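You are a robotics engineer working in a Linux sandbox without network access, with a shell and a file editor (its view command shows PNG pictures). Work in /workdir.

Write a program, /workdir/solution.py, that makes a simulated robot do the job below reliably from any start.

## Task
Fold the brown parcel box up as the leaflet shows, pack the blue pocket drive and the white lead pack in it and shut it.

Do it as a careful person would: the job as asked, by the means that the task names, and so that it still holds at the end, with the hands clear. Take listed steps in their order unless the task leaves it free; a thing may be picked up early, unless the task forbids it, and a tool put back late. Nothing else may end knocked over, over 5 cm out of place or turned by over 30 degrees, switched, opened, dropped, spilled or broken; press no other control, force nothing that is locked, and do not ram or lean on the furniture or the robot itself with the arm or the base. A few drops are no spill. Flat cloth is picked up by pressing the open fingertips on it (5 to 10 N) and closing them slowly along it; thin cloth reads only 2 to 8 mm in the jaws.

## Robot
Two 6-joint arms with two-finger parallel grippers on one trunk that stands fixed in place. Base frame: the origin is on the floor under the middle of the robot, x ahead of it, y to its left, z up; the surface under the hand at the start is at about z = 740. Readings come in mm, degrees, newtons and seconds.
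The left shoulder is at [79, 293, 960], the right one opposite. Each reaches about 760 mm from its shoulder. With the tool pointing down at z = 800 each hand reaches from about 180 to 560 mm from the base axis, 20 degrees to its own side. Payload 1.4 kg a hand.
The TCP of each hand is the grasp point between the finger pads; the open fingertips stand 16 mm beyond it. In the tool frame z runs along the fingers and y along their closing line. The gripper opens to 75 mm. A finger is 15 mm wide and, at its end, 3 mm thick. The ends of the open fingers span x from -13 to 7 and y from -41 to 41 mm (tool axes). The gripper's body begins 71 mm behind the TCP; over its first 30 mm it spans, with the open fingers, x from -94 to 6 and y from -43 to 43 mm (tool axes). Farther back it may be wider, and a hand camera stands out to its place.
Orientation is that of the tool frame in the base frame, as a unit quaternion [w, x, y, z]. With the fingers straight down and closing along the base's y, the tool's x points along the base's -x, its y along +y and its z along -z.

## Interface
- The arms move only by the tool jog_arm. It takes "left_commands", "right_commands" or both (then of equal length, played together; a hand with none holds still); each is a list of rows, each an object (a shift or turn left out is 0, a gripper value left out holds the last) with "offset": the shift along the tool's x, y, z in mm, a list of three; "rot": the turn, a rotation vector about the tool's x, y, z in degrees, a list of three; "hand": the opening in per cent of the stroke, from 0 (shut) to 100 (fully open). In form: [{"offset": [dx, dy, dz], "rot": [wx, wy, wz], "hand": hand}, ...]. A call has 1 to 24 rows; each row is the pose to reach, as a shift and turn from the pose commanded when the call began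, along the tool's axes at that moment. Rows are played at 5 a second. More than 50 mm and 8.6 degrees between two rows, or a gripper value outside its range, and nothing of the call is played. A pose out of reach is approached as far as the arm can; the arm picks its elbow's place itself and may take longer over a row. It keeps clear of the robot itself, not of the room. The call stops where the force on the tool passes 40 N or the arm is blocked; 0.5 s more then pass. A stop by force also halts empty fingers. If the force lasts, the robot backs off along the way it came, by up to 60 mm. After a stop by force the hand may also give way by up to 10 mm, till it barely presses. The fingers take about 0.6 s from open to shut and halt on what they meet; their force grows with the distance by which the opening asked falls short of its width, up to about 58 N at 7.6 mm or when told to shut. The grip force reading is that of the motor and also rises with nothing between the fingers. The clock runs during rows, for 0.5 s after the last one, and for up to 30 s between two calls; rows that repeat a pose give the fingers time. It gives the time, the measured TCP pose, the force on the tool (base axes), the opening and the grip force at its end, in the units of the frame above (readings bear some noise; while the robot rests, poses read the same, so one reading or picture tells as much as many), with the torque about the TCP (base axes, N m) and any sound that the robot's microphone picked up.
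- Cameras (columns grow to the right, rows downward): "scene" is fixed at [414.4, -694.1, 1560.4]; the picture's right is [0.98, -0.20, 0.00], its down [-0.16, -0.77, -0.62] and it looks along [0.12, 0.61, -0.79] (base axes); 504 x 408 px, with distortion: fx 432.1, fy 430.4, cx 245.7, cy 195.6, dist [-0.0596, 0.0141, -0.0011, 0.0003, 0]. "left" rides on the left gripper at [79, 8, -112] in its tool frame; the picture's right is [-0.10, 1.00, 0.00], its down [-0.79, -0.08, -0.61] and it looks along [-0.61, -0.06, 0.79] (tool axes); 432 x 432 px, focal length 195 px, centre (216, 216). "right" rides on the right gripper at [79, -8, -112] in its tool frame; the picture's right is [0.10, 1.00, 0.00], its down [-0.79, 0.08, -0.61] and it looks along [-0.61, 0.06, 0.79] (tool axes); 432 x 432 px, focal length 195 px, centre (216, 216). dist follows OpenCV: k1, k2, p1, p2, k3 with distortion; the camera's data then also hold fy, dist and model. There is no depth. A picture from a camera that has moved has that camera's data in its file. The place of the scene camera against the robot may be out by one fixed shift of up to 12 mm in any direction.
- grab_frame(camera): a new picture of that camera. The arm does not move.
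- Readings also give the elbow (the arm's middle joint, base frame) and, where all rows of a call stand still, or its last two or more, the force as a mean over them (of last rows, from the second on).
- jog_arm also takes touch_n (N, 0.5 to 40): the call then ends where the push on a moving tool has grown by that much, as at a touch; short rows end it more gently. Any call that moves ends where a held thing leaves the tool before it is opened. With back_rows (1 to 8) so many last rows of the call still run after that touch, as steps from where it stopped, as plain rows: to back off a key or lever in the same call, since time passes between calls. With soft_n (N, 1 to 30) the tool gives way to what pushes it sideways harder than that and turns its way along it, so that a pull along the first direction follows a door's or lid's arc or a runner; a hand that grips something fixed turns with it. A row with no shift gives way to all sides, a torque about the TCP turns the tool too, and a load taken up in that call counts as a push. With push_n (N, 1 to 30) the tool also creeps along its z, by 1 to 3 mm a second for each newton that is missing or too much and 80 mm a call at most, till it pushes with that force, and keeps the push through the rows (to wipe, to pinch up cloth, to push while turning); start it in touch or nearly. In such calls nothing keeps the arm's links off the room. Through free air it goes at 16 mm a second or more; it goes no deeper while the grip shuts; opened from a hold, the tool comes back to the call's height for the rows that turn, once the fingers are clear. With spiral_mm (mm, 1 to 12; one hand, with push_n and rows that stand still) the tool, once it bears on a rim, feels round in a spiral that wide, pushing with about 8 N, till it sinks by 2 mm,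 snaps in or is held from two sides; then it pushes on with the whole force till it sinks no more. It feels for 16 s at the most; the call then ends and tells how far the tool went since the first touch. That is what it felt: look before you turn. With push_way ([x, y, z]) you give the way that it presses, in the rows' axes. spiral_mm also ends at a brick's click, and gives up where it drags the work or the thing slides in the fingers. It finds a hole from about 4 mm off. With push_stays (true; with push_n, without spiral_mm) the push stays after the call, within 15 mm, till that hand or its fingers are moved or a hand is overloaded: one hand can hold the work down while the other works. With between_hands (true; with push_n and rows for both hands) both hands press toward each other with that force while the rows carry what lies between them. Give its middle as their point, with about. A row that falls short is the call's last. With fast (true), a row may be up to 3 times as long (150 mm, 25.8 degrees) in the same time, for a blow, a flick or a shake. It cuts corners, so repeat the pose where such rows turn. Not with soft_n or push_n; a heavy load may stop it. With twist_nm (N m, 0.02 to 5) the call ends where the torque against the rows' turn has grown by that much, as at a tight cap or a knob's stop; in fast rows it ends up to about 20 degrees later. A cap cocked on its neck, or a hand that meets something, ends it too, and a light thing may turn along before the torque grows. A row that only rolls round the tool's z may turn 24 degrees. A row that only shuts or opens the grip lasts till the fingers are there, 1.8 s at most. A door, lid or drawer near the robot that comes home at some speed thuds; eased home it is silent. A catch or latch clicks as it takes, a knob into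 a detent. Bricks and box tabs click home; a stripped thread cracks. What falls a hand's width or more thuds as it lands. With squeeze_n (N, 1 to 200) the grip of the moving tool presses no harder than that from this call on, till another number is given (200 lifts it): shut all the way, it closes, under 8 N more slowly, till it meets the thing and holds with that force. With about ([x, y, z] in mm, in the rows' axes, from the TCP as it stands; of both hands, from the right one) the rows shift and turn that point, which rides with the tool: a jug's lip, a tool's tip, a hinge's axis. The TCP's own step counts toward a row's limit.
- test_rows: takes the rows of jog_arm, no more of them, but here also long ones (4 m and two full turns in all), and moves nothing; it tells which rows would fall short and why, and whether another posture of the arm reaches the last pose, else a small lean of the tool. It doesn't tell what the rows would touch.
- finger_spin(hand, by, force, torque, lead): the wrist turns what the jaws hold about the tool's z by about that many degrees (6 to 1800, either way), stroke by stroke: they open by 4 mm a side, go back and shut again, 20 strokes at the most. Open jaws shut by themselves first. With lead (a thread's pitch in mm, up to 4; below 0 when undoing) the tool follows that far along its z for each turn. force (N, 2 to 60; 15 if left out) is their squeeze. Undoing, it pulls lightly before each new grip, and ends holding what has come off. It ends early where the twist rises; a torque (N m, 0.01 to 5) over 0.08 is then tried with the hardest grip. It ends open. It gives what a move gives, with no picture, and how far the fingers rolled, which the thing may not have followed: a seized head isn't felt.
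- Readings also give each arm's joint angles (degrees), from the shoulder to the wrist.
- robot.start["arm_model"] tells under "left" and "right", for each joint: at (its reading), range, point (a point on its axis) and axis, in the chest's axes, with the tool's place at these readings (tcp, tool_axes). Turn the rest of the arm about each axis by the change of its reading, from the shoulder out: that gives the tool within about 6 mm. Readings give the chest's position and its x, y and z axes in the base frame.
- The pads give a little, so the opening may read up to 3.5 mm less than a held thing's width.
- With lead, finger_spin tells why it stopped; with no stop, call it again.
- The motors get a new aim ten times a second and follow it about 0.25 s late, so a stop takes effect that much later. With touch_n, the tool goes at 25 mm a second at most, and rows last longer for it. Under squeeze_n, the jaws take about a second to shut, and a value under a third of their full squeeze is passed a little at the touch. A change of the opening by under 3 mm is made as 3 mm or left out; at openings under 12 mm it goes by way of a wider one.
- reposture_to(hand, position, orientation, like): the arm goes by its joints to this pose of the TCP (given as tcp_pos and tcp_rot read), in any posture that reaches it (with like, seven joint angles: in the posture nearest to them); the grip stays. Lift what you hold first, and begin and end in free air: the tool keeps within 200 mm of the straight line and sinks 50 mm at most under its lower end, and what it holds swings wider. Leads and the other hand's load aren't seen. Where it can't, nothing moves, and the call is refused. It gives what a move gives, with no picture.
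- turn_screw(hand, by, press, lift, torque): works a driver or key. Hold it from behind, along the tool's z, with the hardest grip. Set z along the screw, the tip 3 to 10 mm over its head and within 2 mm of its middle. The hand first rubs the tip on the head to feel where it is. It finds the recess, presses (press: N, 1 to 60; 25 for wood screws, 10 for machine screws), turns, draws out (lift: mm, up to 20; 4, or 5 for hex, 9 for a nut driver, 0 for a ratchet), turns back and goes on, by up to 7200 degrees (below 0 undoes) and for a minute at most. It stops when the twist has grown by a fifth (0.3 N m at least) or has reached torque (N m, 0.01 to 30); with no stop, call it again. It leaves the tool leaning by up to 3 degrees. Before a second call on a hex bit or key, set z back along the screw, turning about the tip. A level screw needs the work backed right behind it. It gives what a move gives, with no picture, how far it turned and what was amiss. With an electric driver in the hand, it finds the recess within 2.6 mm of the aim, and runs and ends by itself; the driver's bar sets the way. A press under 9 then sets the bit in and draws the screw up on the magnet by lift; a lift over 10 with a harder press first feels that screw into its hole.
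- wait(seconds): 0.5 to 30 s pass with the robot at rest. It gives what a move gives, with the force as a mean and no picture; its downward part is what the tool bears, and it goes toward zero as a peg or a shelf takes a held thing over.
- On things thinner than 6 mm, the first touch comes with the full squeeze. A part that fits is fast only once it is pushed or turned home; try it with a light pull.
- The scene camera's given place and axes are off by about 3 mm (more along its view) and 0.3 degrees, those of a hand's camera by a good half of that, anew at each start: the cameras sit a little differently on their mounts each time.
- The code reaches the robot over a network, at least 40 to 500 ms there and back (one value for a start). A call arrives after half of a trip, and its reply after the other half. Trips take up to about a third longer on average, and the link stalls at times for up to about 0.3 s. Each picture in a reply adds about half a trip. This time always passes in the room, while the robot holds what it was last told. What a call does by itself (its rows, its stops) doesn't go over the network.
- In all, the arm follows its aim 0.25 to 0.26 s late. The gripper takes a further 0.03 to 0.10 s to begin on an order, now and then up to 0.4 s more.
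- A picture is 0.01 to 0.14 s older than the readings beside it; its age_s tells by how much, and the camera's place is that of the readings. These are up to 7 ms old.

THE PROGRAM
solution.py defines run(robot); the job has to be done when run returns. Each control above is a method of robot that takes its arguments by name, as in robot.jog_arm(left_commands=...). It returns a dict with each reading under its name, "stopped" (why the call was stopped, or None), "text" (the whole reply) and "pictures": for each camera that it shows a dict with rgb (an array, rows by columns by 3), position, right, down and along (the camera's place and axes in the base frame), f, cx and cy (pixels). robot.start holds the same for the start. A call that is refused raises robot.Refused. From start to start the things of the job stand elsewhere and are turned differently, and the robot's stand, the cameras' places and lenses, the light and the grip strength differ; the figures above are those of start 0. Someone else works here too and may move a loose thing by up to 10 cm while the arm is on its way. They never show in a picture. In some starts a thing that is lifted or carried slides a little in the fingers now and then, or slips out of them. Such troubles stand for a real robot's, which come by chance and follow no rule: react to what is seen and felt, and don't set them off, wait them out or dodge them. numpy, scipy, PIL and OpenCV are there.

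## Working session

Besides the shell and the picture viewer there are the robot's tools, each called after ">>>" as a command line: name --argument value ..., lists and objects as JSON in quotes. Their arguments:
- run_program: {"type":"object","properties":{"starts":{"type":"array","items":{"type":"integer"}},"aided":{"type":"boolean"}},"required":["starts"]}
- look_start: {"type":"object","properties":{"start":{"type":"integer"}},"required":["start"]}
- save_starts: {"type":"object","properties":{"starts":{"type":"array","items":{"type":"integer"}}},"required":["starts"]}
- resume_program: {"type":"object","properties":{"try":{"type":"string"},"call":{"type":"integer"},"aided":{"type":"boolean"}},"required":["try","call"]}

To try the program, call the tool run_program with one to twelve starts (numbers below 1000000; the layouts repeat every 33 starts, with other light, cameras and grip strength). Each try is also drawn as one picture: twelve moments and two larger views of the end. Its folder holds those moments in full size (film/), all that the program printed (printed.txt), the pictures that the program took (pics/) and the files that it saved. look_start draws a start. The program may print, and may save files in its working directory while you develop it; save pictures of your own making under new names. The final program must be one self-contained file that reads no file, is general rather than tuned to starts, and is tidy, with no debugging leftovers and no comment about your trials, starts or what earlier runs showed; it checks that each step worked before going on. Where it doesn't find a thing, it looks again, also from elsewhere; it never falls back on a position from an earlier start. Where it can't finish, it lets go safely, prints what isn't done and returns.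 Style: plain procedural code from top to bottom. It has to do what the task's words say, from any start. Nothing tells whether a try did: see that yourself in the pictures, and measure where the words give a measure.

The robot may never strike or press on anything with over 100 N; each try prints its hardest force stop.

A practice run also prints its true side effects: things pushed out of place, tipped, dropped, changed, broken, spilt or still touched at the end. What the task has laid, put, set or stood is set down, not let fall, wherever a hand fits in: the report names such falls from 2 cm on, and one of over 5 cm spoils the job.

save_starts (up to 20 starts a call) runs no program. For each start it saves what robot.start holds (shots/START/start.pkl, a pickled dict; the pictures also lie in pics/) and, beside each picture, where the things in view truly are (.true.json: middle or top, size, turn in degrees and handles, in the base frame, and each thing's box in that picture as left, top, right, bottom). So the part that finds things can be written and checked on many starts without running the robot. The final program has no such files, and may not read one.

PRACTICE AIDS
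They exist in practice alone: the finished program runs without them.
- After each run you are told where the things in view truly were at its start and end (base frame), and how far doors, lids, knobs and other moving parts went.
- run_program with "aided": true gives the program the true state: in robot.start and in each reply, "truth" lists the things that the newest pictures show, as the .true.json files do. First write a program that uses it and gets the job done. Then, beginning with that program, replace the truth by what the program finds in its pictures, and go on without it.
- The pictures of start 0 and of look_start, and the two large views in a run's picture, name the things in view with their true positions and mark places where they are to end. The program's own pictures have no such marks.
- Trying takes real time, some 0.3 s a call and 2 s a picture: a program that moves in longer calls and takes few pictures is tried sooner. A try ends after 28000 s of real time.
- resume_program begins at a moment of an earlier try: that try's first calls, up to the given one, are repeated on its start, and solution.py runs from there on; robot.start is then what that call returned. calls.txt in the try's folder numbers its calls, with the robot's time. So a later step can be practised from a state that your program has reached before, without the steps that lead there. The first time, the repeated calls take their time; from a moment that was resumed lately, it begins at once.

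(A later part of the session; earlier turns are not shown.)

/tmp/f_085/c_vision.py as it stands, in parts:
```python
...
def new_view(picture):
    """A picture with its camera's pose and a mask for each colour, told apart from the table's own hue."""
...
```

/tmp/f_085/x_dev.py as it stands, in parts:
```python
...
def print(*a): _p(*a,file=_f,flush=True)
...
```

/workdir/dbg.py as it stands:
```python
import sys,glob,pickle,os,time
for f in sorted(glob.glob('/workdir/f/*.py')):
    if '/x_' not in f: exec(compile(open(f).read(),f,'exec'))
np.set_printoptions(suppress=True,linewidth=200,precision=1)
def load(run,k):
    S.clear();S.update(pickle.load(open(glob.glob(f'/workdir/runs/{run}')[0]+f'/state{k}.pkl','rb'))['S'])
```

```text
truly, at the end (base frame, mm): brown parcel box back wall middle [362.0, -168.0, 766.0], turned to 87.6 degrees (shut 90.0, open 0.0); brown parcel box lid middle [366.0, -92.0, 790.0], turned to 92.5 degrees (shut 90.0, open 0.0); brown parcel box right lid wing middle [287.0, -85.0, 771.0], turned to 90.3 degrees (shut 90.0, open 0.0); brown parcel box right side middle [282.0, -81.0, 766.0], turned to 89.5 degrees (shut 90.0, open 0.0); brown parcel box left side middle [450.0, -90.0, 766.0], turned to 89.4 degrees (shut 90.0, open 0.0); brown parcel box wall top middle [371.0, -7.0, 791.0], turned to 87.4 degrees (shut 90.0, open 0.0); brown parcel box front wall middle [371.0, -3.0, 766.0], turned to 89.4 degrees (shut 90.0, open 0.0); ring binder middle [731.0, 375.0, 899.0], turned -90.0 degrees; ring binder middle [728.0, 460.0, 899.0], turned -90.0 degrees; brown parcel box inner wall middle [370.0, -11.0, 767.0], turned to 91.8 degrees (shut 90.0, open 0.0); brown parcel box lid flap middle [370.0, -15.0, 770.0], turned to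 87.2 degrees (shut 90.0, open 0.0)
truly, parts that move: brown parcel box lid flap turns from 90 (shut) to 0 (open) degrees: 0 at the start, 0 to 132.9 on the way, 87.2 at the end; brown parcel box left lid wing turns from 90 (shut) to 0 (open) degrees: 0 at the start, 0 to 137.9 on the way, 90.8 at the end; brown parcel box lid turns from 90 (shut) to 0 (open) degrees: 0 at the start, -0.3 to 92.5 on the way, 92.5 at the end; brown parcel box left back ear turns from 90 (shut) to 0 (open) degrees: 0 at the start, -2.6 to 172 on the way, 91.1 at the end; brown parcel box right lid wing turns from 90 (shut) to 0 (open) degrees: 0 at the start, 0 to 137.4 on the way, 90.3 at the end; brown parcel box back wall turns from 90 (shut) to 0 (open) degrees: -0 at the start, -0.8 to 90.6 on the way, 87.6 at the end; brown parcel box right back ear turns from 90 (shut) to 0 (open) degrees: 0 at the start, -1.3 to 172 on the way, 91.1 at the end; brown parcel box left side turns from 90 (shut) to 0 (open) degrees: 0 at the start, 0 to 136.4 on the way, 89.4 at the end
The box is folded, packed and shut.

start 142: the program ran to its end; ended at 1151 s after 549 calls; force stops 1, the hardest at 40 N; side effects: none; picture: runs/085_start142/film.png
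truly, at the start (base frame, mm): brown parcel box middle [363.0, -204.0, 741.0], turned -156.0 degrees; blue pocket drive middle [548.0, 67.0, 748.0], turned -38.0 degrees; brown parcel box inside top [364.0, -206.0, 743.0], turned -156.0 degrees; white lead pack middle [427.0, 190.0, 750.0], turned -90.0 degrees; brown parcel box right side middle [264.0, -248.0, 741.0], turned to 0.0 degrees (shut 90.0, open 0.0); brown parcel box right back ear middle [307.0, -345.0, 741.0], turned to 0.0 degrees (shut 90.0, open 0.0); brown parcel box back wall middle [406.0, -301.0, 741.0], turned to -0.0 degrees (shut 90.0, open 0.0); brown parcel box right front ear middle [221.0, -150.0, 741.0], turned to -0.0 degrees (shut 90.0, open 0.0); brown parcel box front wall middle [320.0, -107.0, 741.0], turned to -0.0 degrees (shut 90.0, open 0.0); brown parcel box wall top middle [309.0, -81.0, 741.0], turned to -0.0 degrees (shut 90.0, open 0.0); brown parcel box left side middle [463.0, -160.0, 741.0], turned to 0.0 degrees (shut 90.0, open 0.0); brown parcel box inner wall middle [298.0, -56.0, 741.0], turned to 0.0 degrees (shut 90.0, open 0.0); brown parcel box left back ear middle [505.0, -257.0, 741.0], turned to 0.0 degrees (shut 90.0, open 0.0); brown parcel box right lid wing middle [359.0, -436.0, 741.0], turned to 0.0 degrees (shut 90.0, open 0.0); brown parcel box lid middle [447.0, -394.0, 741.0], turned to 0.0 degrees (shut 90.0, open 0.0); brown parcel box left front ear middle [419.0, -62.0, 741.0], turned to -0.0 degrees (shut 90.0, open 0.0)
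truly, at the end (base frame, mm): brown parcel box back wall middle [378.0, -190.0, 766.0], turned to 89.3 degrees (shut 90.0, open 0.0); brown parcel box lid middle [385.0, -114.0, 789.0], turned to 91.9 degrees (shut 90.0, open 0.0); brown parcel box right lid wing middle [307.0, -103.0, 770.0], turned to 90.2 degrees (shut 90.0, open 0.0); brown parcel box right side middle [302.0, -100.0, 766.0], turned to 89.3 degrees (shut 90.0, open 0.0); brown parcel box left side middle [470.0, -116.0, 766.0], turned to 89.3 degrees (shut 90.0, open 0.0); brown parcel box wall top middle [394.0, -30.0, 791.0], turned to 87.2 degrees (shut 90.0, open 0.0)
truly, parts that move: brown parcel box right side turns from 90 (shut) to 0 (open) degrees: 0 at the start, 0 to 137.4 on the way, 89.3 at the end; brown parcel box right back ear turns from 90 (shut) to 0 (open) degrees: 0 at the start, -2.8 to 171.4 on the way, 89.5 at the end; brown parcel box back wall turns from 90 (shut) to 0 (open) degrees: -0 at the start, -0.4 to 90.6 on the way, 89.3 at the end; brown parcel box right front ear turns from 90 (shut) to 0 (open) degrees: -0 at the start, -2.8 to 172 on the way, 89.6 at the end; brown parcel box front wall turns from 90 (shut) to 0 (open) degrees: -0 at the start, -0 to 93.8 on the way, 89.4 at the end; brown parcel box wall top turns from 90 (shut) to 0 (open) degrees: -0 at the start, -0.1 to 93 on the way, 87.2 at the end; brown parcel box left side turns from 90 (shut) to 0 (open) degrees: 0 at the start, 0 to 130.7 on the way, 89.3 at the end; brown parcel box inner wall turns from 90 (shut) to 0 (open) degrees: 0 at the start, 0 to 111.2 on the way, 92 at the end
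Folding the side-: stopped in row 7 (right hand): the force on the tool passed its limit at 40 N (the readings are from after the stop); the commanded pose is now the measured one.
Packing the lead pack: the lead pack is not rightly in the fingers.
The box is folded, packed and shut.

start 143: the program ran to its end; ended at 1044 s after 491 calls; force stops 0; side effects: none; picture: runs/085_start143/film.png
truly, at the start (base frame, mm): brown parcel box middle [446.0, -127.0, 741.0], turned 169.0 degrees; blue pocket drive middle [652.0, 153.0, 748.0], turned -128.0 degrees; brown parcel box inside top [445.0, -129.0, 743.0], turned 169.0 degrees; white lead pack middle [486.0, 143.0, 750.0], turned -146.0 degrees; brown parcel box right back ear middle [319.0, -210.0, 741.0], turned to 0.0 degrees (shut 90.0, open 0.0); brown parcel box right side middle [339.0, -106.0, 741.0], turned to 0.0 degrees (shut 90.0, open 0.0); brown parcel box right lid wing middle [308.0, -315.0, 741.0], turned to 0.0 degrees (shut 90.0, open 0.0); brown parcel box back wall middle [425.0, -232.0, 741.0], turned to -0.0 degrees (shut 90.0, open 0.0); brown parcel box right front ear middle [360.0, -1.0, 741.0], turned to -0.0 degrees (shut 90.0, open 0.0); brown parcel box lid middle [405.0, -331.0, 741.0], turned to 0.0 degrees (shut 90.0, open 0.0); brown parcel box front wall middle [466.0, -23.0, 741.0], turned to -0.0 degrees (shut 90.0, open 0.0); brown parcel box left back ear middle [532.0, -252.0, 741.0], turned to 0.0 degrees (shut 90.0, open 0.0); brown parcel box wall top middle [472.0, 4.0, 741.0], turned to -0.0 degrees (shut 90.0, open 0.0); brown parcel box inner wall middle [477.0, 31.0, 741.0], turned to 0.0 degrees (shut 90.0, open 0.0); brown parcel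 box left side middle [552.0, -148.0, 741.0], turned to 0.0 degrees (shut 90.0, open 0.0); brown parcel box lid flap middle [387.0, -425.0, 741.0], turned to 0.0 degrees (shut 90.0, open 0.0)
truly, at the end (base frame, mm): brown parcel box inside top [385.0, -110.0, 743.0], turned 175.0 degrees; brown parcel box back wall middle [377.0, -190.0, 766.0], turned to 88.5 degrees (shut 90.0, open 0.0); brown parcel box lid middle [385.0, -114.0, 788.0], turned to 93.0 degrees (shut 90.0, open 0.0); brown parcel box right lid wing middle [306.0, -104.0, 770.0], turned to 90.6 degrees (shut 90.0, open 0.0); brown parcel box right side middle [302.0, -100.0, 766.0], turned to 89.8 degrees (shut 90.0, open 0.0); brown parcel box left side middle [469.0, -116.0, 766.0], turned to 89.4 degrees (shut 90.0, open 0.0); brown parcel box wall top middle [393.0, -30.0, 791.0], turned to 88.0 degrees (shut 90.0, open 0.0); brown parcel box lid flap middle [392.0, -38.0, 766.0], turned to 87.0 degrees (shut 90.0, open 0.0)
truly, parts that move: brown parcel box right back ear turns from 90 (shut) to 0 (open) degrees: 0 at the start, -1.3 to 172 on the way, 89.5 at the end; brown parcel box right side turns from 90 (shut) to 0 (open) degrees: 0 at the start, 0 to 130.3 on the way, 89.8 at the end; brown parcel box right lid wing turns from 90 (shut) to 0 (open) degrees: 0 at the start, 0 to 136.5 on the way, 90.6 at the end; brown parcel box back wall turns from 90 (shut) to 0 (open) degrees: -0 at the start, -0.3 to 90.5 on the way, 88.5 at the end; brown parcel box right front ear turns from 90 (shut) to 0 (open) degrees: -0 at the start, -1.2 to 172 on the way, 89.6 at the end; brown parcel box lid turns from 90 (shut) to 0 (open) degrees: 0 at the start, -0.5 to 93 on the way, 93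 at the end; brown parcel box front wall turns from 90 (shut) to 0 (open) degrees: -0 at the start, -0 to 93.4 on the way, 89.4 at the end; brown parcel box left back ear turns from 90 (shut) to 0 (open) degrees: 0 at the start, -1.3 to 172 on the way, 89.5 at the end
The box is folded, packed and shut.
```

View /workdir/runs/085_start140/film.png

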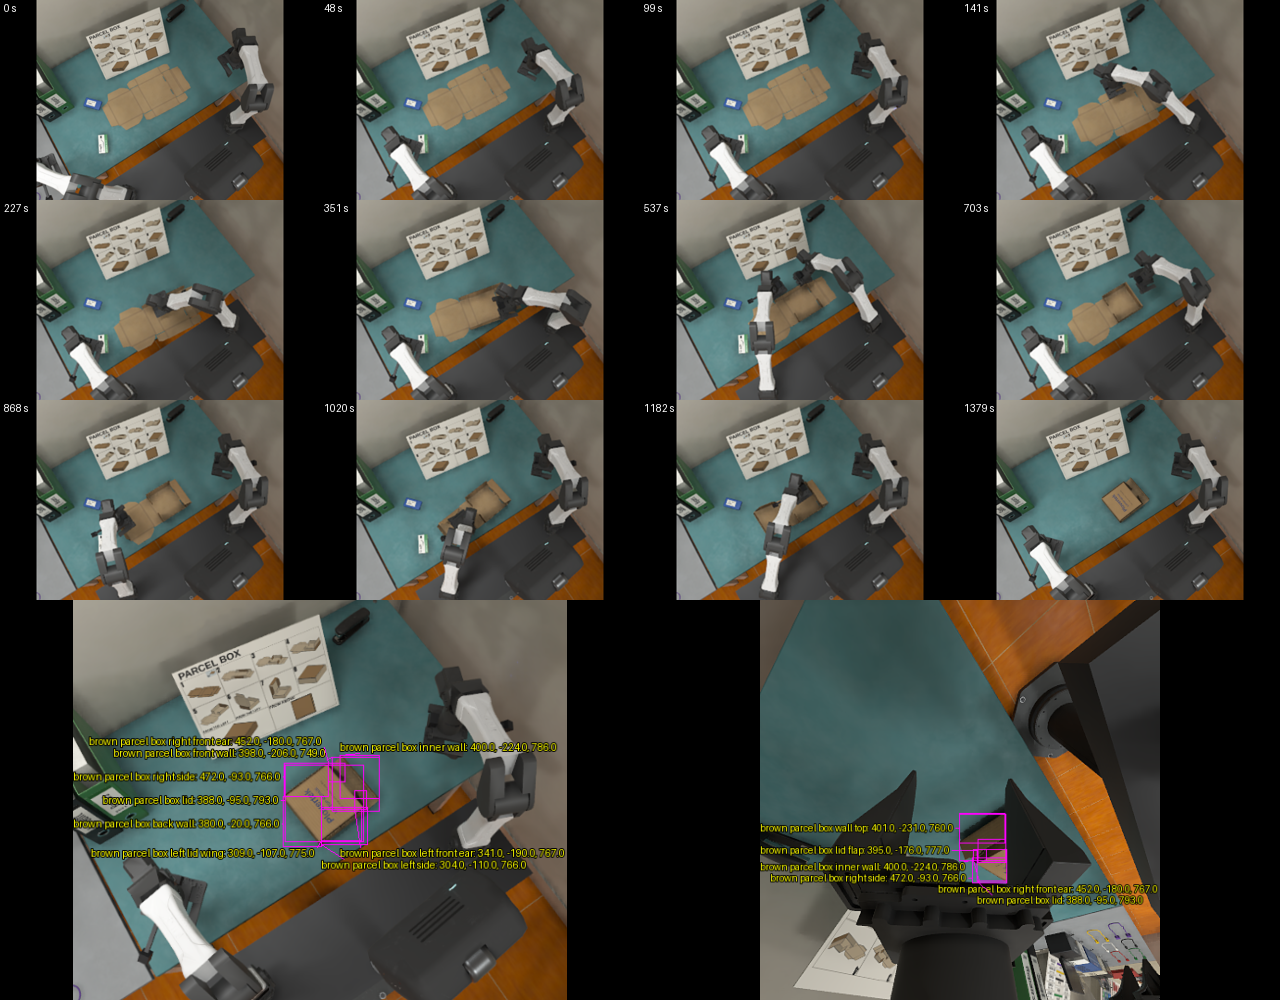

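```bash
cd /workdir; ls runs/085_start134/pics | tail -30 | tr '\n' ' '; ls runs/085_start140/pics | grep png | tr '\n' ' '; tail -5 runs/085_start140/calls.txt; cat runs/085_start134/pics/$(ls runs/085_start134/pics | grep json | tail -1)
```

```text
898_scene.json 898_scene.png 902_left.json 902_left.png 907_left.json 907_left.png 913_left.json 913_left.png 914_scene.json 914_scene.png 916_left.json 916_left.png 917_scene.json 917_scene.png 919_left.json 919_left.png 920_scene.json 920_scene.png 922_left.json 922_left.png 923_scene.json 923_scene.png 925_left.json 925_left.png 926_scene.json 926_scene.png 929_right.json 929_right.png 930_scene.json 930_scene.png 000_left.png 000_right.png 000_scene.png 001_scene.png 005_right.png 008_right.png 011_right.png 014_right.png 016_right.png 019_right.png 021_right.png 024_right.png 029_left.png 033_left.png 035_left.png 038_left.png 040_left.png 045_left.png 048_left.png 051_left.png 054_scene.png 056_left.png 058_left.png 062_right.png 064_right.png 068_left.png 079_right.png 088_right.png 090_right.png 099_right.png 101_right.png 110_right.png 112_right.png 122_right.png 131_right.png 137_left.png 147_right.png 155_right.png 157_right.png 167_right.png 170_right.png 177_right.png 180_right.png 189_right.png 197_right.png 199_right.png 208_right.png 217_right.png 227_right.png 229_right.png 233_left.png 243_left.png 255_right.png 258_left.png 260_right.png 262_left.png 274_right.png 277_left.png 279_right.png 281_left.png 293_right.png 296_left.png 298_right.png 300_left.png 312_right.png 315_left.png 317_right.png 319_left.png 335_right.png 339_left.png 341_right.png 342_left.png 358_right.png 360_left.png 375_right.png 377_left.png 387_right.png 389_left.png 399_right.png 401_left.png 411_right.png 413_left.png 416_left.png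 425_right.png 436_left.png 443_left.png 451_left.png 453_left.png 460_left.png 462_left.png 469_left.png 471_left.png 481_right.png 489_left.png 491_left.png 498_left.png 500_left.png 509_left.png 511_left.png 518_left.png 520_left.png 527_left.png 529_left.png 537_left.png 539_left.png 547_left.png 549_scene.png 551_left.png 553_right.png 557_left.png 559_right.png 561_left.png 570_right.png 581_right.png 583_left.png 586_scene.png 588_left.png 590_right.png 594_right.png 596_left.png 598_left.png 607_right.png 611_left.png 621_left.png 623_left.png 624_left.png 633_right.png 637_left.png 646_left.png 648_left.png 651_right.png 653_left.png 668_right.png 670_left.png 673_right.png 676_left.png 679_scene.png 682_left.png 685_right.png 690_right.png 693_left.png 699_right.png 701_left.png 707_right.png 709_left.png 715_right.png 717_left.png 656 1371.4 s grab_frame
657 1372.5 s jog_arm
658 1372.6 s grab_frame
659 1375.3 s jog_arm
660 1378.5 s jog_arm
{"position": [77.5, -657.0, 1457.8], "right": [0.8958, -0.4445, 0.0], "down": [-0.3098, -0.6243, -0.7172], "along": [0.3188, 0.6424, -0.6969], "f": 477.8, "cx": 245.7, "cy": 195.6, "fy": 475.9, "dist": [-0.0596, 0.0141, -0.0011, 0.0003, 0], "model": "radial", "age_s": 0.039}
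```

```bash
cd /workdir && cat > mont.py <<'E'
# mont.py RUN n n ... : montage of the program's pictures
import sys,glob,cv2,numpy as np
ims=[]
for n in sys.argv[2:]:
    f=glob.glob(f'runs/{sys.argv[1]}/pics/{int(n):03d}_*.png')[0];im=cv2.resize(cv2.imread(f),(432,432))[:330]
    cv2.putText(im,f.split('/')[-1][:-4],(4,16),0,.6,(0,255,255),2);ims.append(im)
while len(ims)%4: ims.append(ims[0]*0)
cv2.imwrite('v/a.png',np.vstack([np.hstack(ims[i:i+4]) for i in range(0,len(ims),4)]))
E
python3 mont.py 085_start140 358 360 375 377 387 389 399 401 411 413 416 425; grep -n grab runs/085_start140/calls.txt | awk '{printf "%s:%s ",$1,$2}' | cut -c1-2200; cat runs/085_start140/printed.txt
```

```text
1:1:0.1 4:4:7.1 6:6:12.1 8:8:17.2 10:10:22.4 12:12:26.5 14:14:32.3 16:16:37.2 18:18:41.5 22:22:53.4 24:24:59.1 26:26:63.5 28:28:68.2 30:30:73.2 33:33:82.8 35:35:87.2 37:37:92.7 39:39:99.1 41:41:101.8 43:43:104.0 46:46:109.0 48:48:111.4 51:51:120.2 60:60:138.4 67:67:153.5 69:69:155.5 76:76:170.9 78:78:172.7 85:85:188.8 87:87:190.6 95:95:211.7 103:103:231.9 108:108:239.5 117:117:261.6 124:124:276.1 126:126:277.9 135:135:297.4 137:137:299.2 144:144:313.7 146:146:315.4 154:154:335.8 161:161:351.4 163:163:353.0 171:171:372.8 179:179:390.7 188:188:411.3 190:190:413.2 194:194:418.0 203:203:434.9 214:214:460.5 217:217:463.7 219:219:465.3 221:221:466.5 232:232:491.0 235:235:494.4 237:237:496.1 239:239:497.3 250:250:522.5 253:253:525.7 255:255:527.3 257:257:528.5 268:268:553.8 271:271:556.6 273:273:558.4 275:275:559.7 290:290:596.3 293:293:598.9 295:295:600.6 296:296:600.7 311:311:646.6 313:313:651.4 327:327:694.6 329:329:699.4 338:338:724.6 340:340:727.4 349:349:752.7 351:351:755.5 360:360:780.6 362:362:783.5 365:365:788.8 374:374:807.8 384:384:830.2 391:391:848.8 398:398:868.1 400:400:869.6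 407:407:883.6 409:409:885.4 416:416:899.6 418:418:901.4 427:427:919.7 435:435:937.0 437:437:938.7 444:444:954.0 446:446:955.5 454:454:974.5 456:456:975.9 463:463:991.1 465:465:993.1 472:472:1008.1 474:474:1009.9 481:481:1025.6 483:483:1027.4 491:491:1048.6 493:493:1051.0 495:495:1053.6 497:497:1056.6 501:501:1064.7 503:503:1069.8 505:505:1071.1 514:514:1087.2 524:524:1109.8 526:526:1114.2 529:529:1120.4 531:531:1122.8 533:533:1126.2 537:537:1134.7 539:539:1138.1 541:541:1143.5 550:550:1162.8 554:554:1168.6 563:563:1189.5 565:565:1190.9 566:566:1191.1 575:575:1210.8 579:579:1219.2 588:588:1240.2 590:590:1241.6 592:592:1245.0 594:594:1247.7 609:609:1291.4 611:611:1295.6 614:614:1300.1 617:617:1303.3 620:620:1308.2 623:623:1311.8 626:626:1315.8 631:631:1325.0 634:634:1328.6 640:640:1342.9 642:642:1345.2 648:648:1357.7 650:650:1358.9 656:656:1371.4 658:658:1372.6 
Folding the side+: stopped in row 16 (right hand): the force on the tool passed its limit at 40 N (the readings are from after the stop); the commanded pose is now the measured one.
Stopped: Shutting the lid did not work. Not done: shut lid
```

View /workdir/v/a.png

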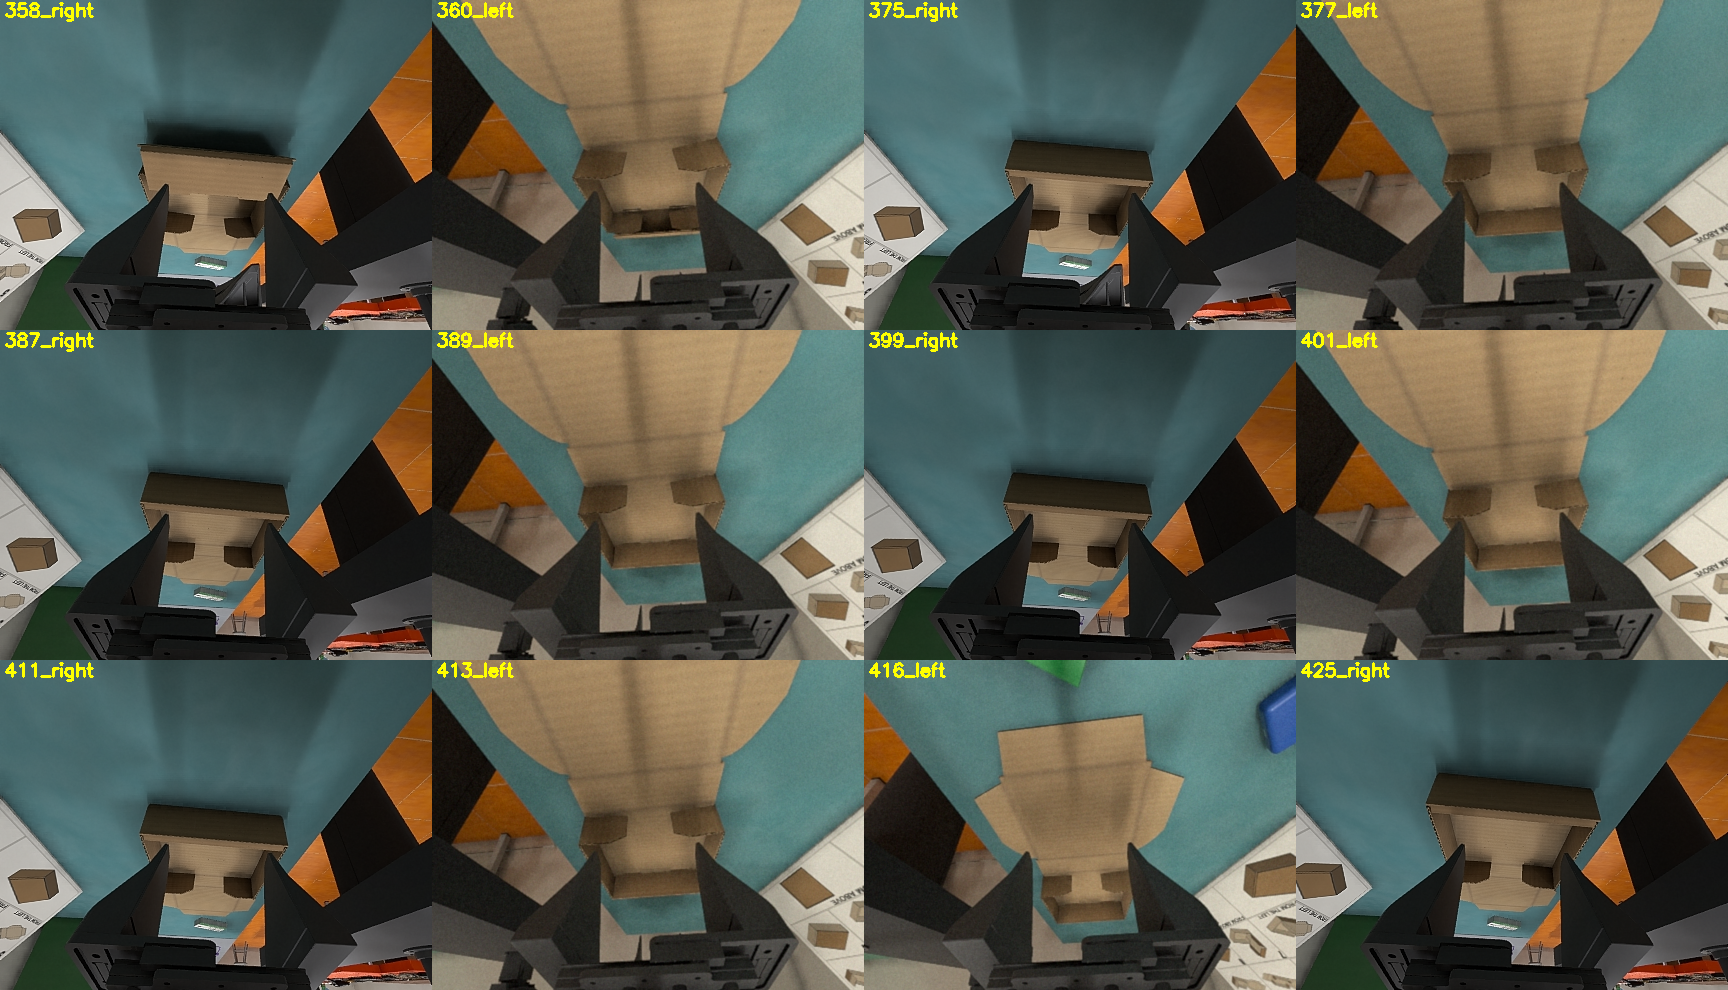

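```bash
cd /workdir && python3 mont.py 085_start140 436 443 451 453 469 481 547 559; sed -n 296,375p runs/085_start140/calls.txt | awk '{printf "%s:%s:%s ",$1,$2,substr($4,1,3)}'; ls runs/085_start140 runs/085_start140/film; grep -c . runs/085_start140/calls.txt; grep -v "jog_arm$\|grab_frame$" runs/085_start140/calls.txt | head
```

```text
296:600.7:gra 297:602.6:jog 298:605.6:jog 299:608.9:jog 300:614.3:jog 301:618.3:jog 302:622.1:jog 303:624.8:jog 304:626.8:jog 305:631.4:jog 306:633.6:jog 307:637.2:jog 308:639.4:jog 309:643.0:jog 310:646.5:jog 311:646.6:gra 312:651.3:jog 313:651.4:gra 314:653.4:jog 315:656.4:jog 316:661.6:jog 317:665.7:jog 318:670.3:jog 319:672.9:jog 320:675.0:jog 321:679.4:jog 322:681.6:jog 323:685.2:jog 324:687.5:jog 325:691.1:jog 326:694.5:jog 327:694.6:gra 328:699.3:jog 329:699.4:gra 330:702.7:jog 331:708.1:jog 332:710.6:jog 333:712.8:jog 334:715.6:jog 335:716.6:jog 336:722.1:jog 337:724.5:jog 338:724.6:gra 339:727.3:jog 340:727.4:gra 341:730.6:jog 342:736.1:jog 343:738.5:jog 344:740.7:jog 345:743.7:jog 346:744.7:jog 347:750.1:jog 348:752.5:jog 349:752.7:gra 350:755.4:jog 351:755.5:gra 352:758.7:jog 353:764.2:jog 354:766.6:jog 355:768.8:jog 356:771.6:jog 357:772.7:jog 358:778.1:jog 359:780.5:jog 360:780.6:gra 361:783.3:jog 362:783.5:gra 363:787.1:jog 364:788.7:jog 365:788.8:gra 366:794.0:jog 367:797.2:jog 368:798.9:jog 369:800.1:jog 370:802.7:jog 371:804.7:jog 372:805.7:jog 373:807.7:jog 374:807.8:gra 375:810.3:jog runs/085_start140:
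calls.txt
film
film.png
pics
printed.txt
solution.py

runs/085_start140/film:
00_0s.png
01_48s.png
02_99s.png
03_141s.png
04_227s.png
05_351s.png
06_537s.png
07_703s.png
08_868s.png
09_1020s.png
10_1182s.png
11_1379s.png
660
58 136.2 s reposture_to
106 238.4 s reposture_to
133 295.3 s reposture_to
192 416.9 s reposture_to
282 578.0 s reposture_to
288 592.2 s reposture_to
382 826.3 s reposture_to
```

View /workdir/v/a.png

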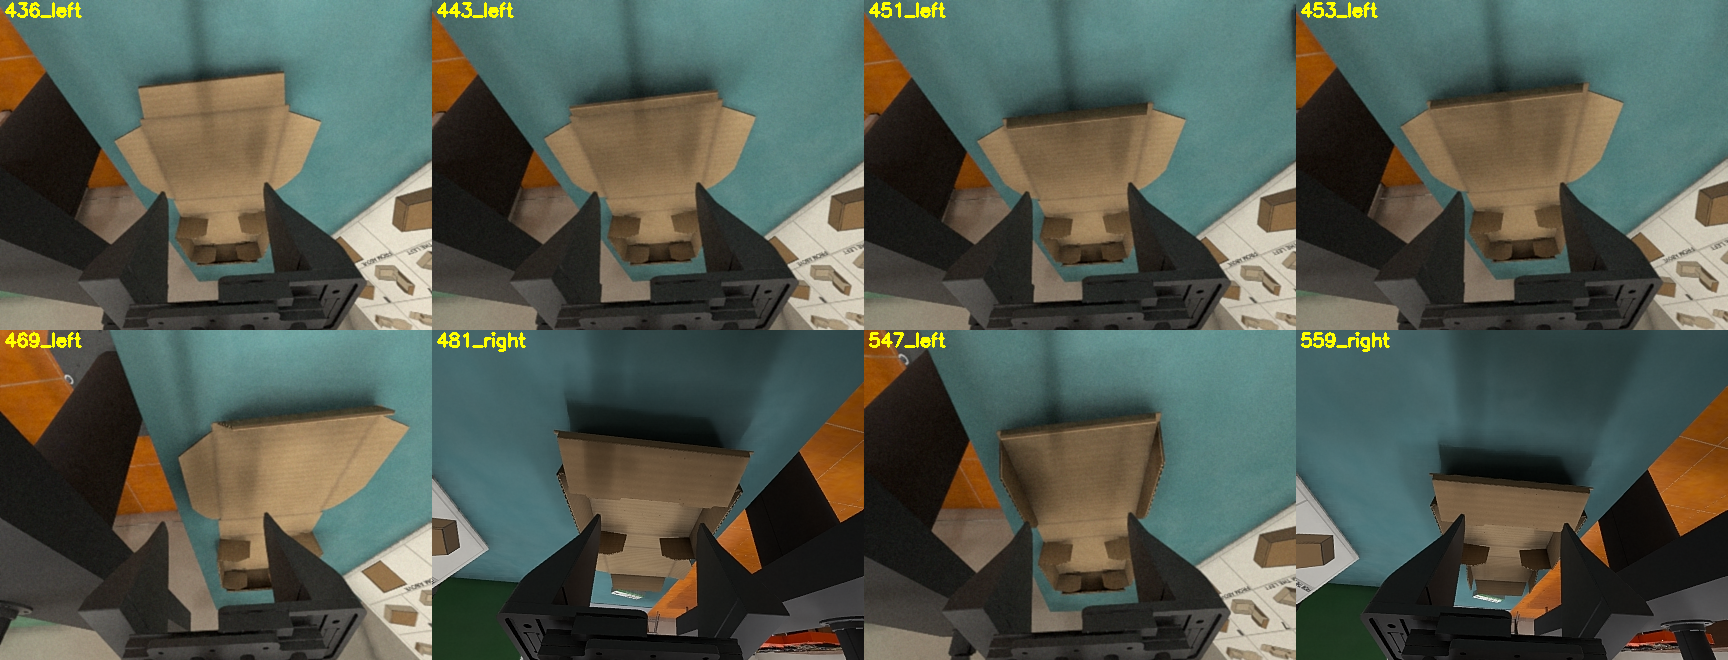

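```bash
cd /workdir && cat > t36.py <<'E'
import glob,pickle,sys,numpy as np
for d in sorted(sum((glob.glob(f'runs/{p}*') for p in sys.argv[1:]),[])):
    try: C=pickle.load(open(d+'/calls.pkl','rb'))
    except: continue
    out=[]
    for i,c in enumerate(C):
        A=c['A'];k=sum(o.count('click') for o in c['odd']);w=c['who'][0].split(':')[0]
        st=lambda A:f"[{A.get('front',0):.0f},{A.get('top',0):.0f},{A.get('inner',0):.0f}]"
        if w=='lock' and len(c['tips'])==2: out.append(f"b{st(C[i-1]['A'])}T{st(A)}"+'*'*k)
        elif w=='front_press' and C[i+1]['who'][0].split(':')[0] not in('front_press','bear_down') and C[i+1]['who'][1].split(':')[0]!='go_to' and C[i-1]['who'][0].split(':')[0] in('front_press','bear_down'): out.append(f"P{st(A)}"+'*'*k)
        elif k: out.append(f"({w}{st(A)}"+'*'*k+')')
    if out: print(d[5:].replace('start',''),' '.join(out))
E
python3 t36.py 075 076 077 079 080; grep -h "heard" runs/080_start22/out.txt; python3 mont.py 085_start134 898 902 907 913 914 916 919 922
```

```text
075_37 b[90,69,111]T[90,81,100]** P[89,88,91]
075_47 b[90,69,111]T[90,80,100]** P[89,88,91]
075_48 b[90,69,111]T[90,82,99]** P[89,88,91]
075_50 b[90,72,108]T[90,82,99]** P[89,88,91]
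075_51 b[90,72,108]T[90,74,107] (front_press[90,88,91]**) P[89,89,90]
075_52 b[90,69,111]T[90,82,99]** P[89,88,91]
075_54 b[90,69,111]T[90,81,100]** P[89,88,92]
075_55 b[90,70,110]T[90,72,108] (front_press[90,87,92]**) P[89,88,92]
075_56 b[90,72,108]T[90,82,98]** P[89,88,91]
075_57 b[90,70,110]T[90,83,98]** P[89,88,91]
075_59 b[90,69,112]T[90,70,111] b[90,72,108]T[90,76,105] (front_press[90,86,93]**) P[89,87,92]
076_34 b[90,70,110]T[90,83,97]** P[89,89,90]
076_46 b[90,62,118]T[90,83,98]** P[90,83,96]
076_47 b[90,70,110]T[90,80,100]** P[89,88,91]
076_50 b[90,70,110]T[90,75,105] (front_press[90,88,91]**) P[89,88,91]
076_60 b[90,69,111]T[90,83,98]** P[89,88,91]
076_61 b[90,69,111]T[90,92,89]** P[89,91,88]
076_62 b[90,70,110]T[90,84,97]** P[89,86,93]
076_63 b[90,71,109]T[90,83,97]** P[89,90,89]
076_65 b[90,69,111]T[90,81,100]** P[89,88,91]
077_34 b[90,72,108]T[90,88,93]** P[89,88,91]
077_36 b[90,71,109]T[90,84,96]** P[89,90,89]
077_40 b[90,69,111]T[90,82,99]** P[89,87,92]
077_41 b[90,69,111]T[90,78,102] (front_press[90,89,90]**) P[89,89,90]
077_45 b[90,72,108]T[90,83,97]** P[89,87,92]
077_53 b[90,70,110]T[90,77,103] (back_off[90,80,101]**) P[89,90,89]
077_54 b[90,72,108]T[90,82,98]** b[90,82,98]T[90,83,97] P[89,88,91]
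077_55 b[90,69,112]T[90,72,108] b[90,72,108]T[90,81,100]** P[89,87,92]
077_62 b[90,73,107]T[90,91,90]** P[89,91,88]
077_64 b[90,70,110]T[90,80,100]** P[89,87,92]
079_102 b[90,70,110]T[90,84,96]** P[89,89,90]
079_107 b[90,72,108]T[90,81,99]** P[89,89,90]
079_115 b[90,70,110]T[90,90,91]** P[89,88,91]
079_119 b[90,69,111]T[90,86,95]** P[89,90,90]
079_131 b[90,69,111]T[90,84,97]** P[89,88,91]
079_34 b[90,69,111]T[90,80,100]** P[89,89,90]
079_36 b[90,72,108]T[90,89,92]** P[89,90,89]
079_41 b[90,69,111]T[90,79,102] (front_press[90,89,90]**) P[89,89,90]
079_45 b[90,69,111]T[90,84,97]** P[89,88,91]
079_54 b[90,69,111]T[90,86,94]** P[89,88,91]
079_64 b[85,87,26]T[85,90,23] b[90,73,108]T[90,94,87]** P[89,94,85]
080_102 b[90,73,108]T[90,93,88]** P[89,92,87]
080_107 b[90,68,112]T[90,83,98]** P[89,89,90]
080_115 b[90,73,107]T[90,92,89]** P[89,93,86]
080_124 b[90,70,110]T[90,87,94]** P[89,89,90]
080_22 b[90,70,110]T[90,94,87]** P[89,94,86]
080_36 b[90,69,111]T[90,83,98]** P[89,89,90]
080_53 b[90,70,110]T[90,80,100]** P[89,90,90]
080_60 b[90,60,120]T[90,67,113]
080_61 b[90,68,112]T[90,80,100]** P[89,87,92]
080_62 b[90,72,108]T[90,82,98]** P[89,88,91]
080_64 b[90,74,107]T[90,84,96]** P[89,88,91]
  !! 332 ['lock:1539', 'fold_front:1548'] ['heard: click, click']
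```

View /workdir/v/a.png

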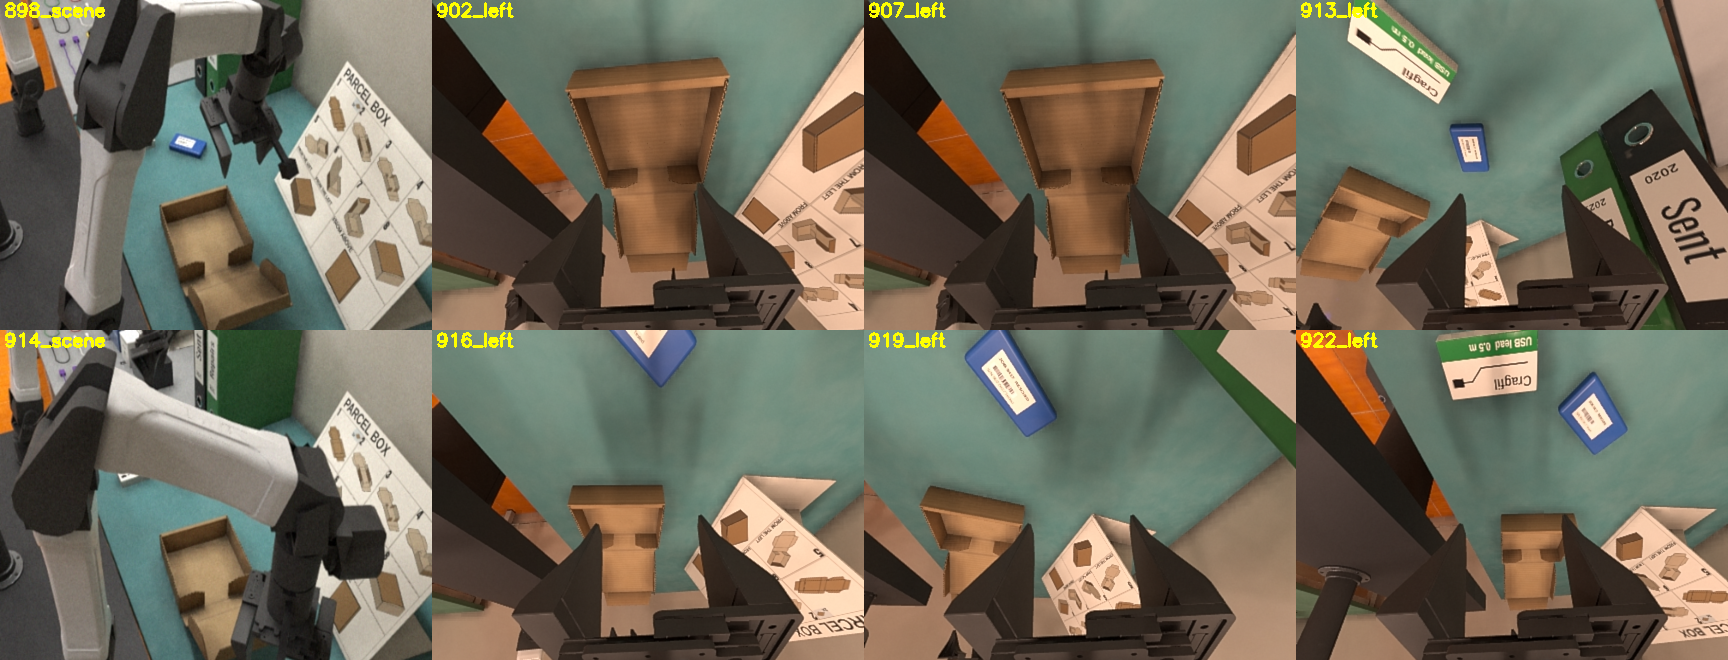

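```bash
cd /workdir && cat > t37.py <<'E'
# t37.py RUN n... : pictures of a final run with their masks
exec(open('dbg.py').read())
import json
rows=[]
for n in sys.argv[2:]:
    f=glob.glob(f'runs/{sys.argv[1]}/pics/{int(n):03d}_*.png')[0];p=json.load(open(f[:-3]+'json'));p['rgb']=cv2.imread(f)[...,::-1]
    v=new_view(p);l=np.log(cv2.GaussianBlur(v['rgb'],(0,0),.7)+4);red,blue,br=l[...,0]-l[...,1],l[...,2]-l[...,1],l[...,1]
    top=(red<-.25)&(abs(blue)<.25)&(br>4);t2=v['table']>0
    print(n,top.sum(),[round(float(np.median(x[top])),2) for x in(red,blue,br)] if top.any() else 0,t2.sum(),[round(float(np.median(x[t2])),2) for x in(red,blue,br)] if t2.any() else 0)
    m=np.zeros_like(p['rgb'])
    for k,c in(('table',(120,60,0)),('card',(0,160,0)),('floor',(0,0,200)),('blue',(255,0,255)),('white',(255,255,255))): m[v[k]>0]=c
    rows.append(np.vstack([cv2.resize(x,(432,432))[:330] for x in(p['rgb'][...,::-1],m)]))
cv2.imwrite('v/a.png',np.hstack(rows))
E
python3 t37.py 085_start134 913 922 925 902; python3 - <<'E'
import cv2,numpy as np
im=cv2.imread('/workdir/runs/085_start134/pics/922_left.png')[...,::-1]
for u,v in((160,45),(200,150),(100,100),(240,230),(195,12),(330,20)): 
    c=im[v-2:v+3,u-2:u+3].mean((0,1));l=np.log(c+4);print(c,l[0]-l[1],l[2]-l[1],l[1])
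E
```

```text
913 50 [-0.26, -0.12, 4.57] 10753 [-0.21, -0.11, 4.91]
922 59 [-0.26, 0.21, 4.43] 8854 [-0.21, -0.11, 4.88]
925 0 0 2687 [-0.21, -0.11, 4.95]
902 0 0 3113 [-0.21, -0.11, 4.97]
[254.64 211.8  181.04] 0.1810850805931432 -0.15378003490085046 5.374352052824034
[ 96.2  113.72 100.76] -0.1611407347145084 -0.11663690372576152 4.7683089233652725
[43.44 29.28 22.  ] 0.3545091387364625 -0.24686007793152553 3.5049566159530077
[180.44 126.36  82.76] 0.34702435336914395 -0.4071541680106874 4.870299853969361
[ 61.28 109.    54.36] -0.5487021080564896 -0.6607570950577557 4.727387818712341
[131.04 150.8  134.44] -0.1365629303079796 -0.11169694238848304 5.042133961155627
```

View /workdir/v/a.png

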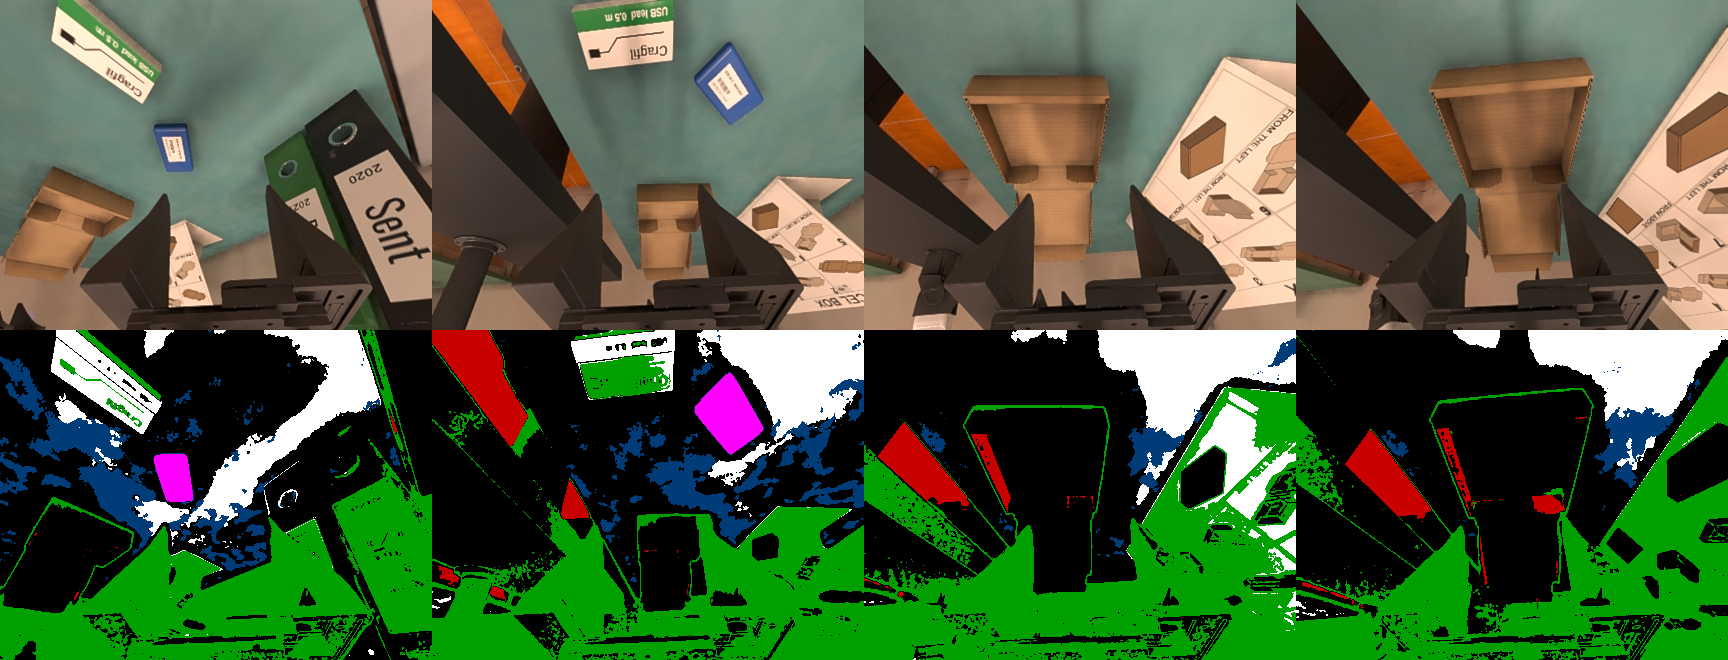

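```bash
cd /workdir && cat > t38.py <<'E'
import glob,cv2,numpy as np,sys
np.set_printoptions(suppress=True,linewidth=200,precision=2)
seen={}
for d in sorted(glob.glob('runs/0[78]*')): seen[d.split('start')[1]]=d if len(glob.glob(d+'/pics/*.png'))>50 else seen.get(d.split('start')[1])
out=[]
for s,d in seen.items():
    if not d: continue
    for cam in('scene','left','right'):
        fs=sorted(glob.glob(f'{d}/pics/*_{cam}.png'));fs=fs[::max(1,len(fs)//10)];R=[]
        for f in fs:
            l=np.log(cv2.GaussianBlur(cv2.imread(f)[...,::-1].astype(np.float32),(0,0),.7)+4);red,blue,br=l[...,0]-l[...,1],l[...,2]-l[...,1],l[...,1]
            top=(red<-.25)&(abs(blue)<.25)&(br>4);old=[np.median(x[top]) for x in(red,blue,br)] if top.sum()>500 else (-.36,0,4.8)
            c=(abs(blue)<.33)&(br>4);r0=np.percentile(np.where(c,red,9),2);top=c&(red<r0+.16);new=[np.median(x[top]) for x in(red,blue,br)]
            R.append([*old,*new,top.mean()])
        R=np.array(R);out.append((np.median(R[:,3]),f"{s} {cam} new {np.median(R[:,3:6],0)} spread {np.ptp(R[:,3:6],axis=0)} maxdiff {abs(R[:,:3]-R[:,3:6]).max(0)} share {R[:,6].min():.2f}",np.median(R[:,4]),abs(R[:,:2]-R[:,3:5]).max()))
out.sort();print(len(out))
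for o in out[:6]+out[-10:]: print(o[1])
print('blue');out.sort(key=lambda o:o[2])
for o in out[:4]+out[-4:]: print(o[1])
print('diff');out.sort(key=lambda o:-o[3])
for o in out[:12]: print(o[1])
E
python3 t38.py
```

```text
Traceback (most recent call last):
  File "/workdir/t38.py", line 15, in <module>
    R=np.array(R);out.append((np.median(R[:,3]),f"{s} {cam} new {np.median(R[:,3:6],0)} spread {np.ptp(R[:,3:6],axis=0)} maxdiff {abs(R[:,:3]-R[:,3:6]).max(0)} share {R[:,6].min():.2f}",np.median(R[:,4]),abs(R[:,:2]-R[:,3:5]).max()))
                                        ~^^^^^
IndexError: too many indices for array: array is 1-dimensional, but 2 were indexed
```

```bash
cd /workdir && sed -i 's/^        R=np.array(R);out/        if not R: continue\n        R=np.array(R);out/' t38.py && python3 t38.py
```

```text
188
63 right new [-0.48  0.03  4.82] spread [0.02 0.01 0.34] maxdiff [0. 0. 0.] share 0.06
64 left new [-0.47  0.04  4.72] spread [0.02 0.01 0.16] maxdiff [0.   0.   0.01] share 0.12
2 scene new [-0.45  0.03  4.88] spread [0.   0.   0.07] maxdiff [0.   0.   0.01] share 0.22
102 left new [-0.44  0.07  4.79] spread [0.02 0.01 0.21] maxdiff [0.   0.   0.01] share 0.14
63 left new [-0.44  0.03  4.84] spread [0.02 0.01 0.33] maxdiff [0. 0. 0.] share 0.16
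20 left new [-0.44  0.08  4.79] spread [0.02 0.   0.21] maxdiff [0.   0.   0.01] share 0.11
107 right new [-0.3  -0.03  4.58] spread [0.04 0.01 0.22] maxdiff [0.   0.   0.02] share 0.13
22 scene new [-0.29 -0.04  4.7 ] spread [0.   0.   0.02] maxdiff [0. 0. 0.] share 0.23
59 right new [-0.29 -0.04  4.59] spread [0.02 0.01 0.24] maxdiff [0.   0.   0.02] share 0.13
50 right new [-0.29 -0.07  4.61] spread [0.02 0.   0.27] maxdiff [0.   0.   0.01] share 0.14
137 left new [-0.28 -0.05  4.99] spread [0.01 0.01 0.24] maxdiff [0.01 0.   0.02] share 0.20
65 scene new [-0.27 -0.05  4.73] spread [0.   0.   0.05] maxdiff [0.01 0.   0.01] share 0.25
62 right new [-0.27 -0.03  4.75] spread [0.04 0.01 0.3 ] maxdiff [0.02 0.   0.08] share 0.12
44 scene new [-0.26 -0.1   4.71] spread [0.   0.   0.16] maxdiff [0.02 0.   0.01] share 0.15
62 scene new [-0.24 -0.07  4.76] spread [0.   0.   0.03] maxdiff [0.02 0.   0.07] share 0.11
134 left new [-0.18 -0.12  4.88] spread [0.02 0.01 0.23] maxdiff [0.2  0.12 0.17] share 0.10
blue
134 left new [-0.18 -0.12  4.88] spread [0.02 0.01 0.23] maxdiff [0.2  0.12 0.17] share 0.10
44 scene new [-0.26 -0.1   4.71] spread [0.   0.   0.16] maxdiff [0.02 0.   0.01] share 0.15
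47 left new [-0.31 -0.08  4.68] spread [0.02 0.01 0.22] maxdiff [0.   0.   0.02] share 0.10
41 scene new [-0.33 -0.07  4.72] spread [0.   0.   0.03] maxdiff [0.01 0.   0.01] share 0.07
102 scene new [-0.44  0.07  4.63] spread [0.   0.   0.02] maxdiff [0. 0. 0.] share 0.19
20 right new [-0.42  0.08  4.63] spread [0.03 0.02 0.3 ] maxdiff [0. 0. 0.] share 0.07
100 left new [-0.41  0.08  4.68] spread [0.01 0.01 0.31] maxdiff [0. 0. 0.] share 0.09
20 left new [-0.44  0.08  4.79] spread [0.02 0.   0.21] maxdiff [0.   0.   0.01] share 0.11
diff
134 left new [-0.18 -0.12  4.88] spread [0.02 0.01 0.23] maxdiff [0.2  0.12 0.17] share 0.10
62 scene new [-0.24 -0.07  4.76] spread [0.   0.   0.03] maxdiff [0.02 0.   0.07] share 0.11
62 right new [-0.27 -0.03  4.75] spread [0.04 0.01 0.3 ] maxdiff [0.02 0.   0.08] share 0.12
44 scene new [-0.26 -0.1   4.71] spread [0.   0.   0.16] maxdiff [0.02 0.   0.01] share 0.15
137 left new [-0.28 -0.05  4.99] spread [0.01 0.01 0.24] maxdiff [0.01 0.   0.02] share 0.20
65 scene new [-0.27 -0.05  4.73] spread [0.   0.   0.05] maxdiff [0.01 0.   0.01] share 0.25
41 scene new [-0.33 -0.07  4.72] spread [0.   0.   0.03] maxdiff [0.01 0.   0.01] share 0.07
59 right new [-0.29 -0.04  4.59] spread [0.02 0.01 0.24] maxdiff [0.   0.   0.02] share 0.13
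62 left new [-0.3  -0.04  4.87] spread [0.02 0.01 0.27] maxdiff [0.   0.   0.06] share 0.10
65 left new [-0.3   0.01  4.76] spread [0.01 0.01 0.26] maxdiff [0.   0.   0.02] share 0.13
50 right new [-0.29 -0.07  4.61] spread [0.02 0.   0.27] maxdiff [0.   0.   0.01] share 0.14
107 right new [-0.3  -0.03  4.58] spread [0.04 0.01 0.22] maxdiff [0.   0.   0.02] share 0.13
```

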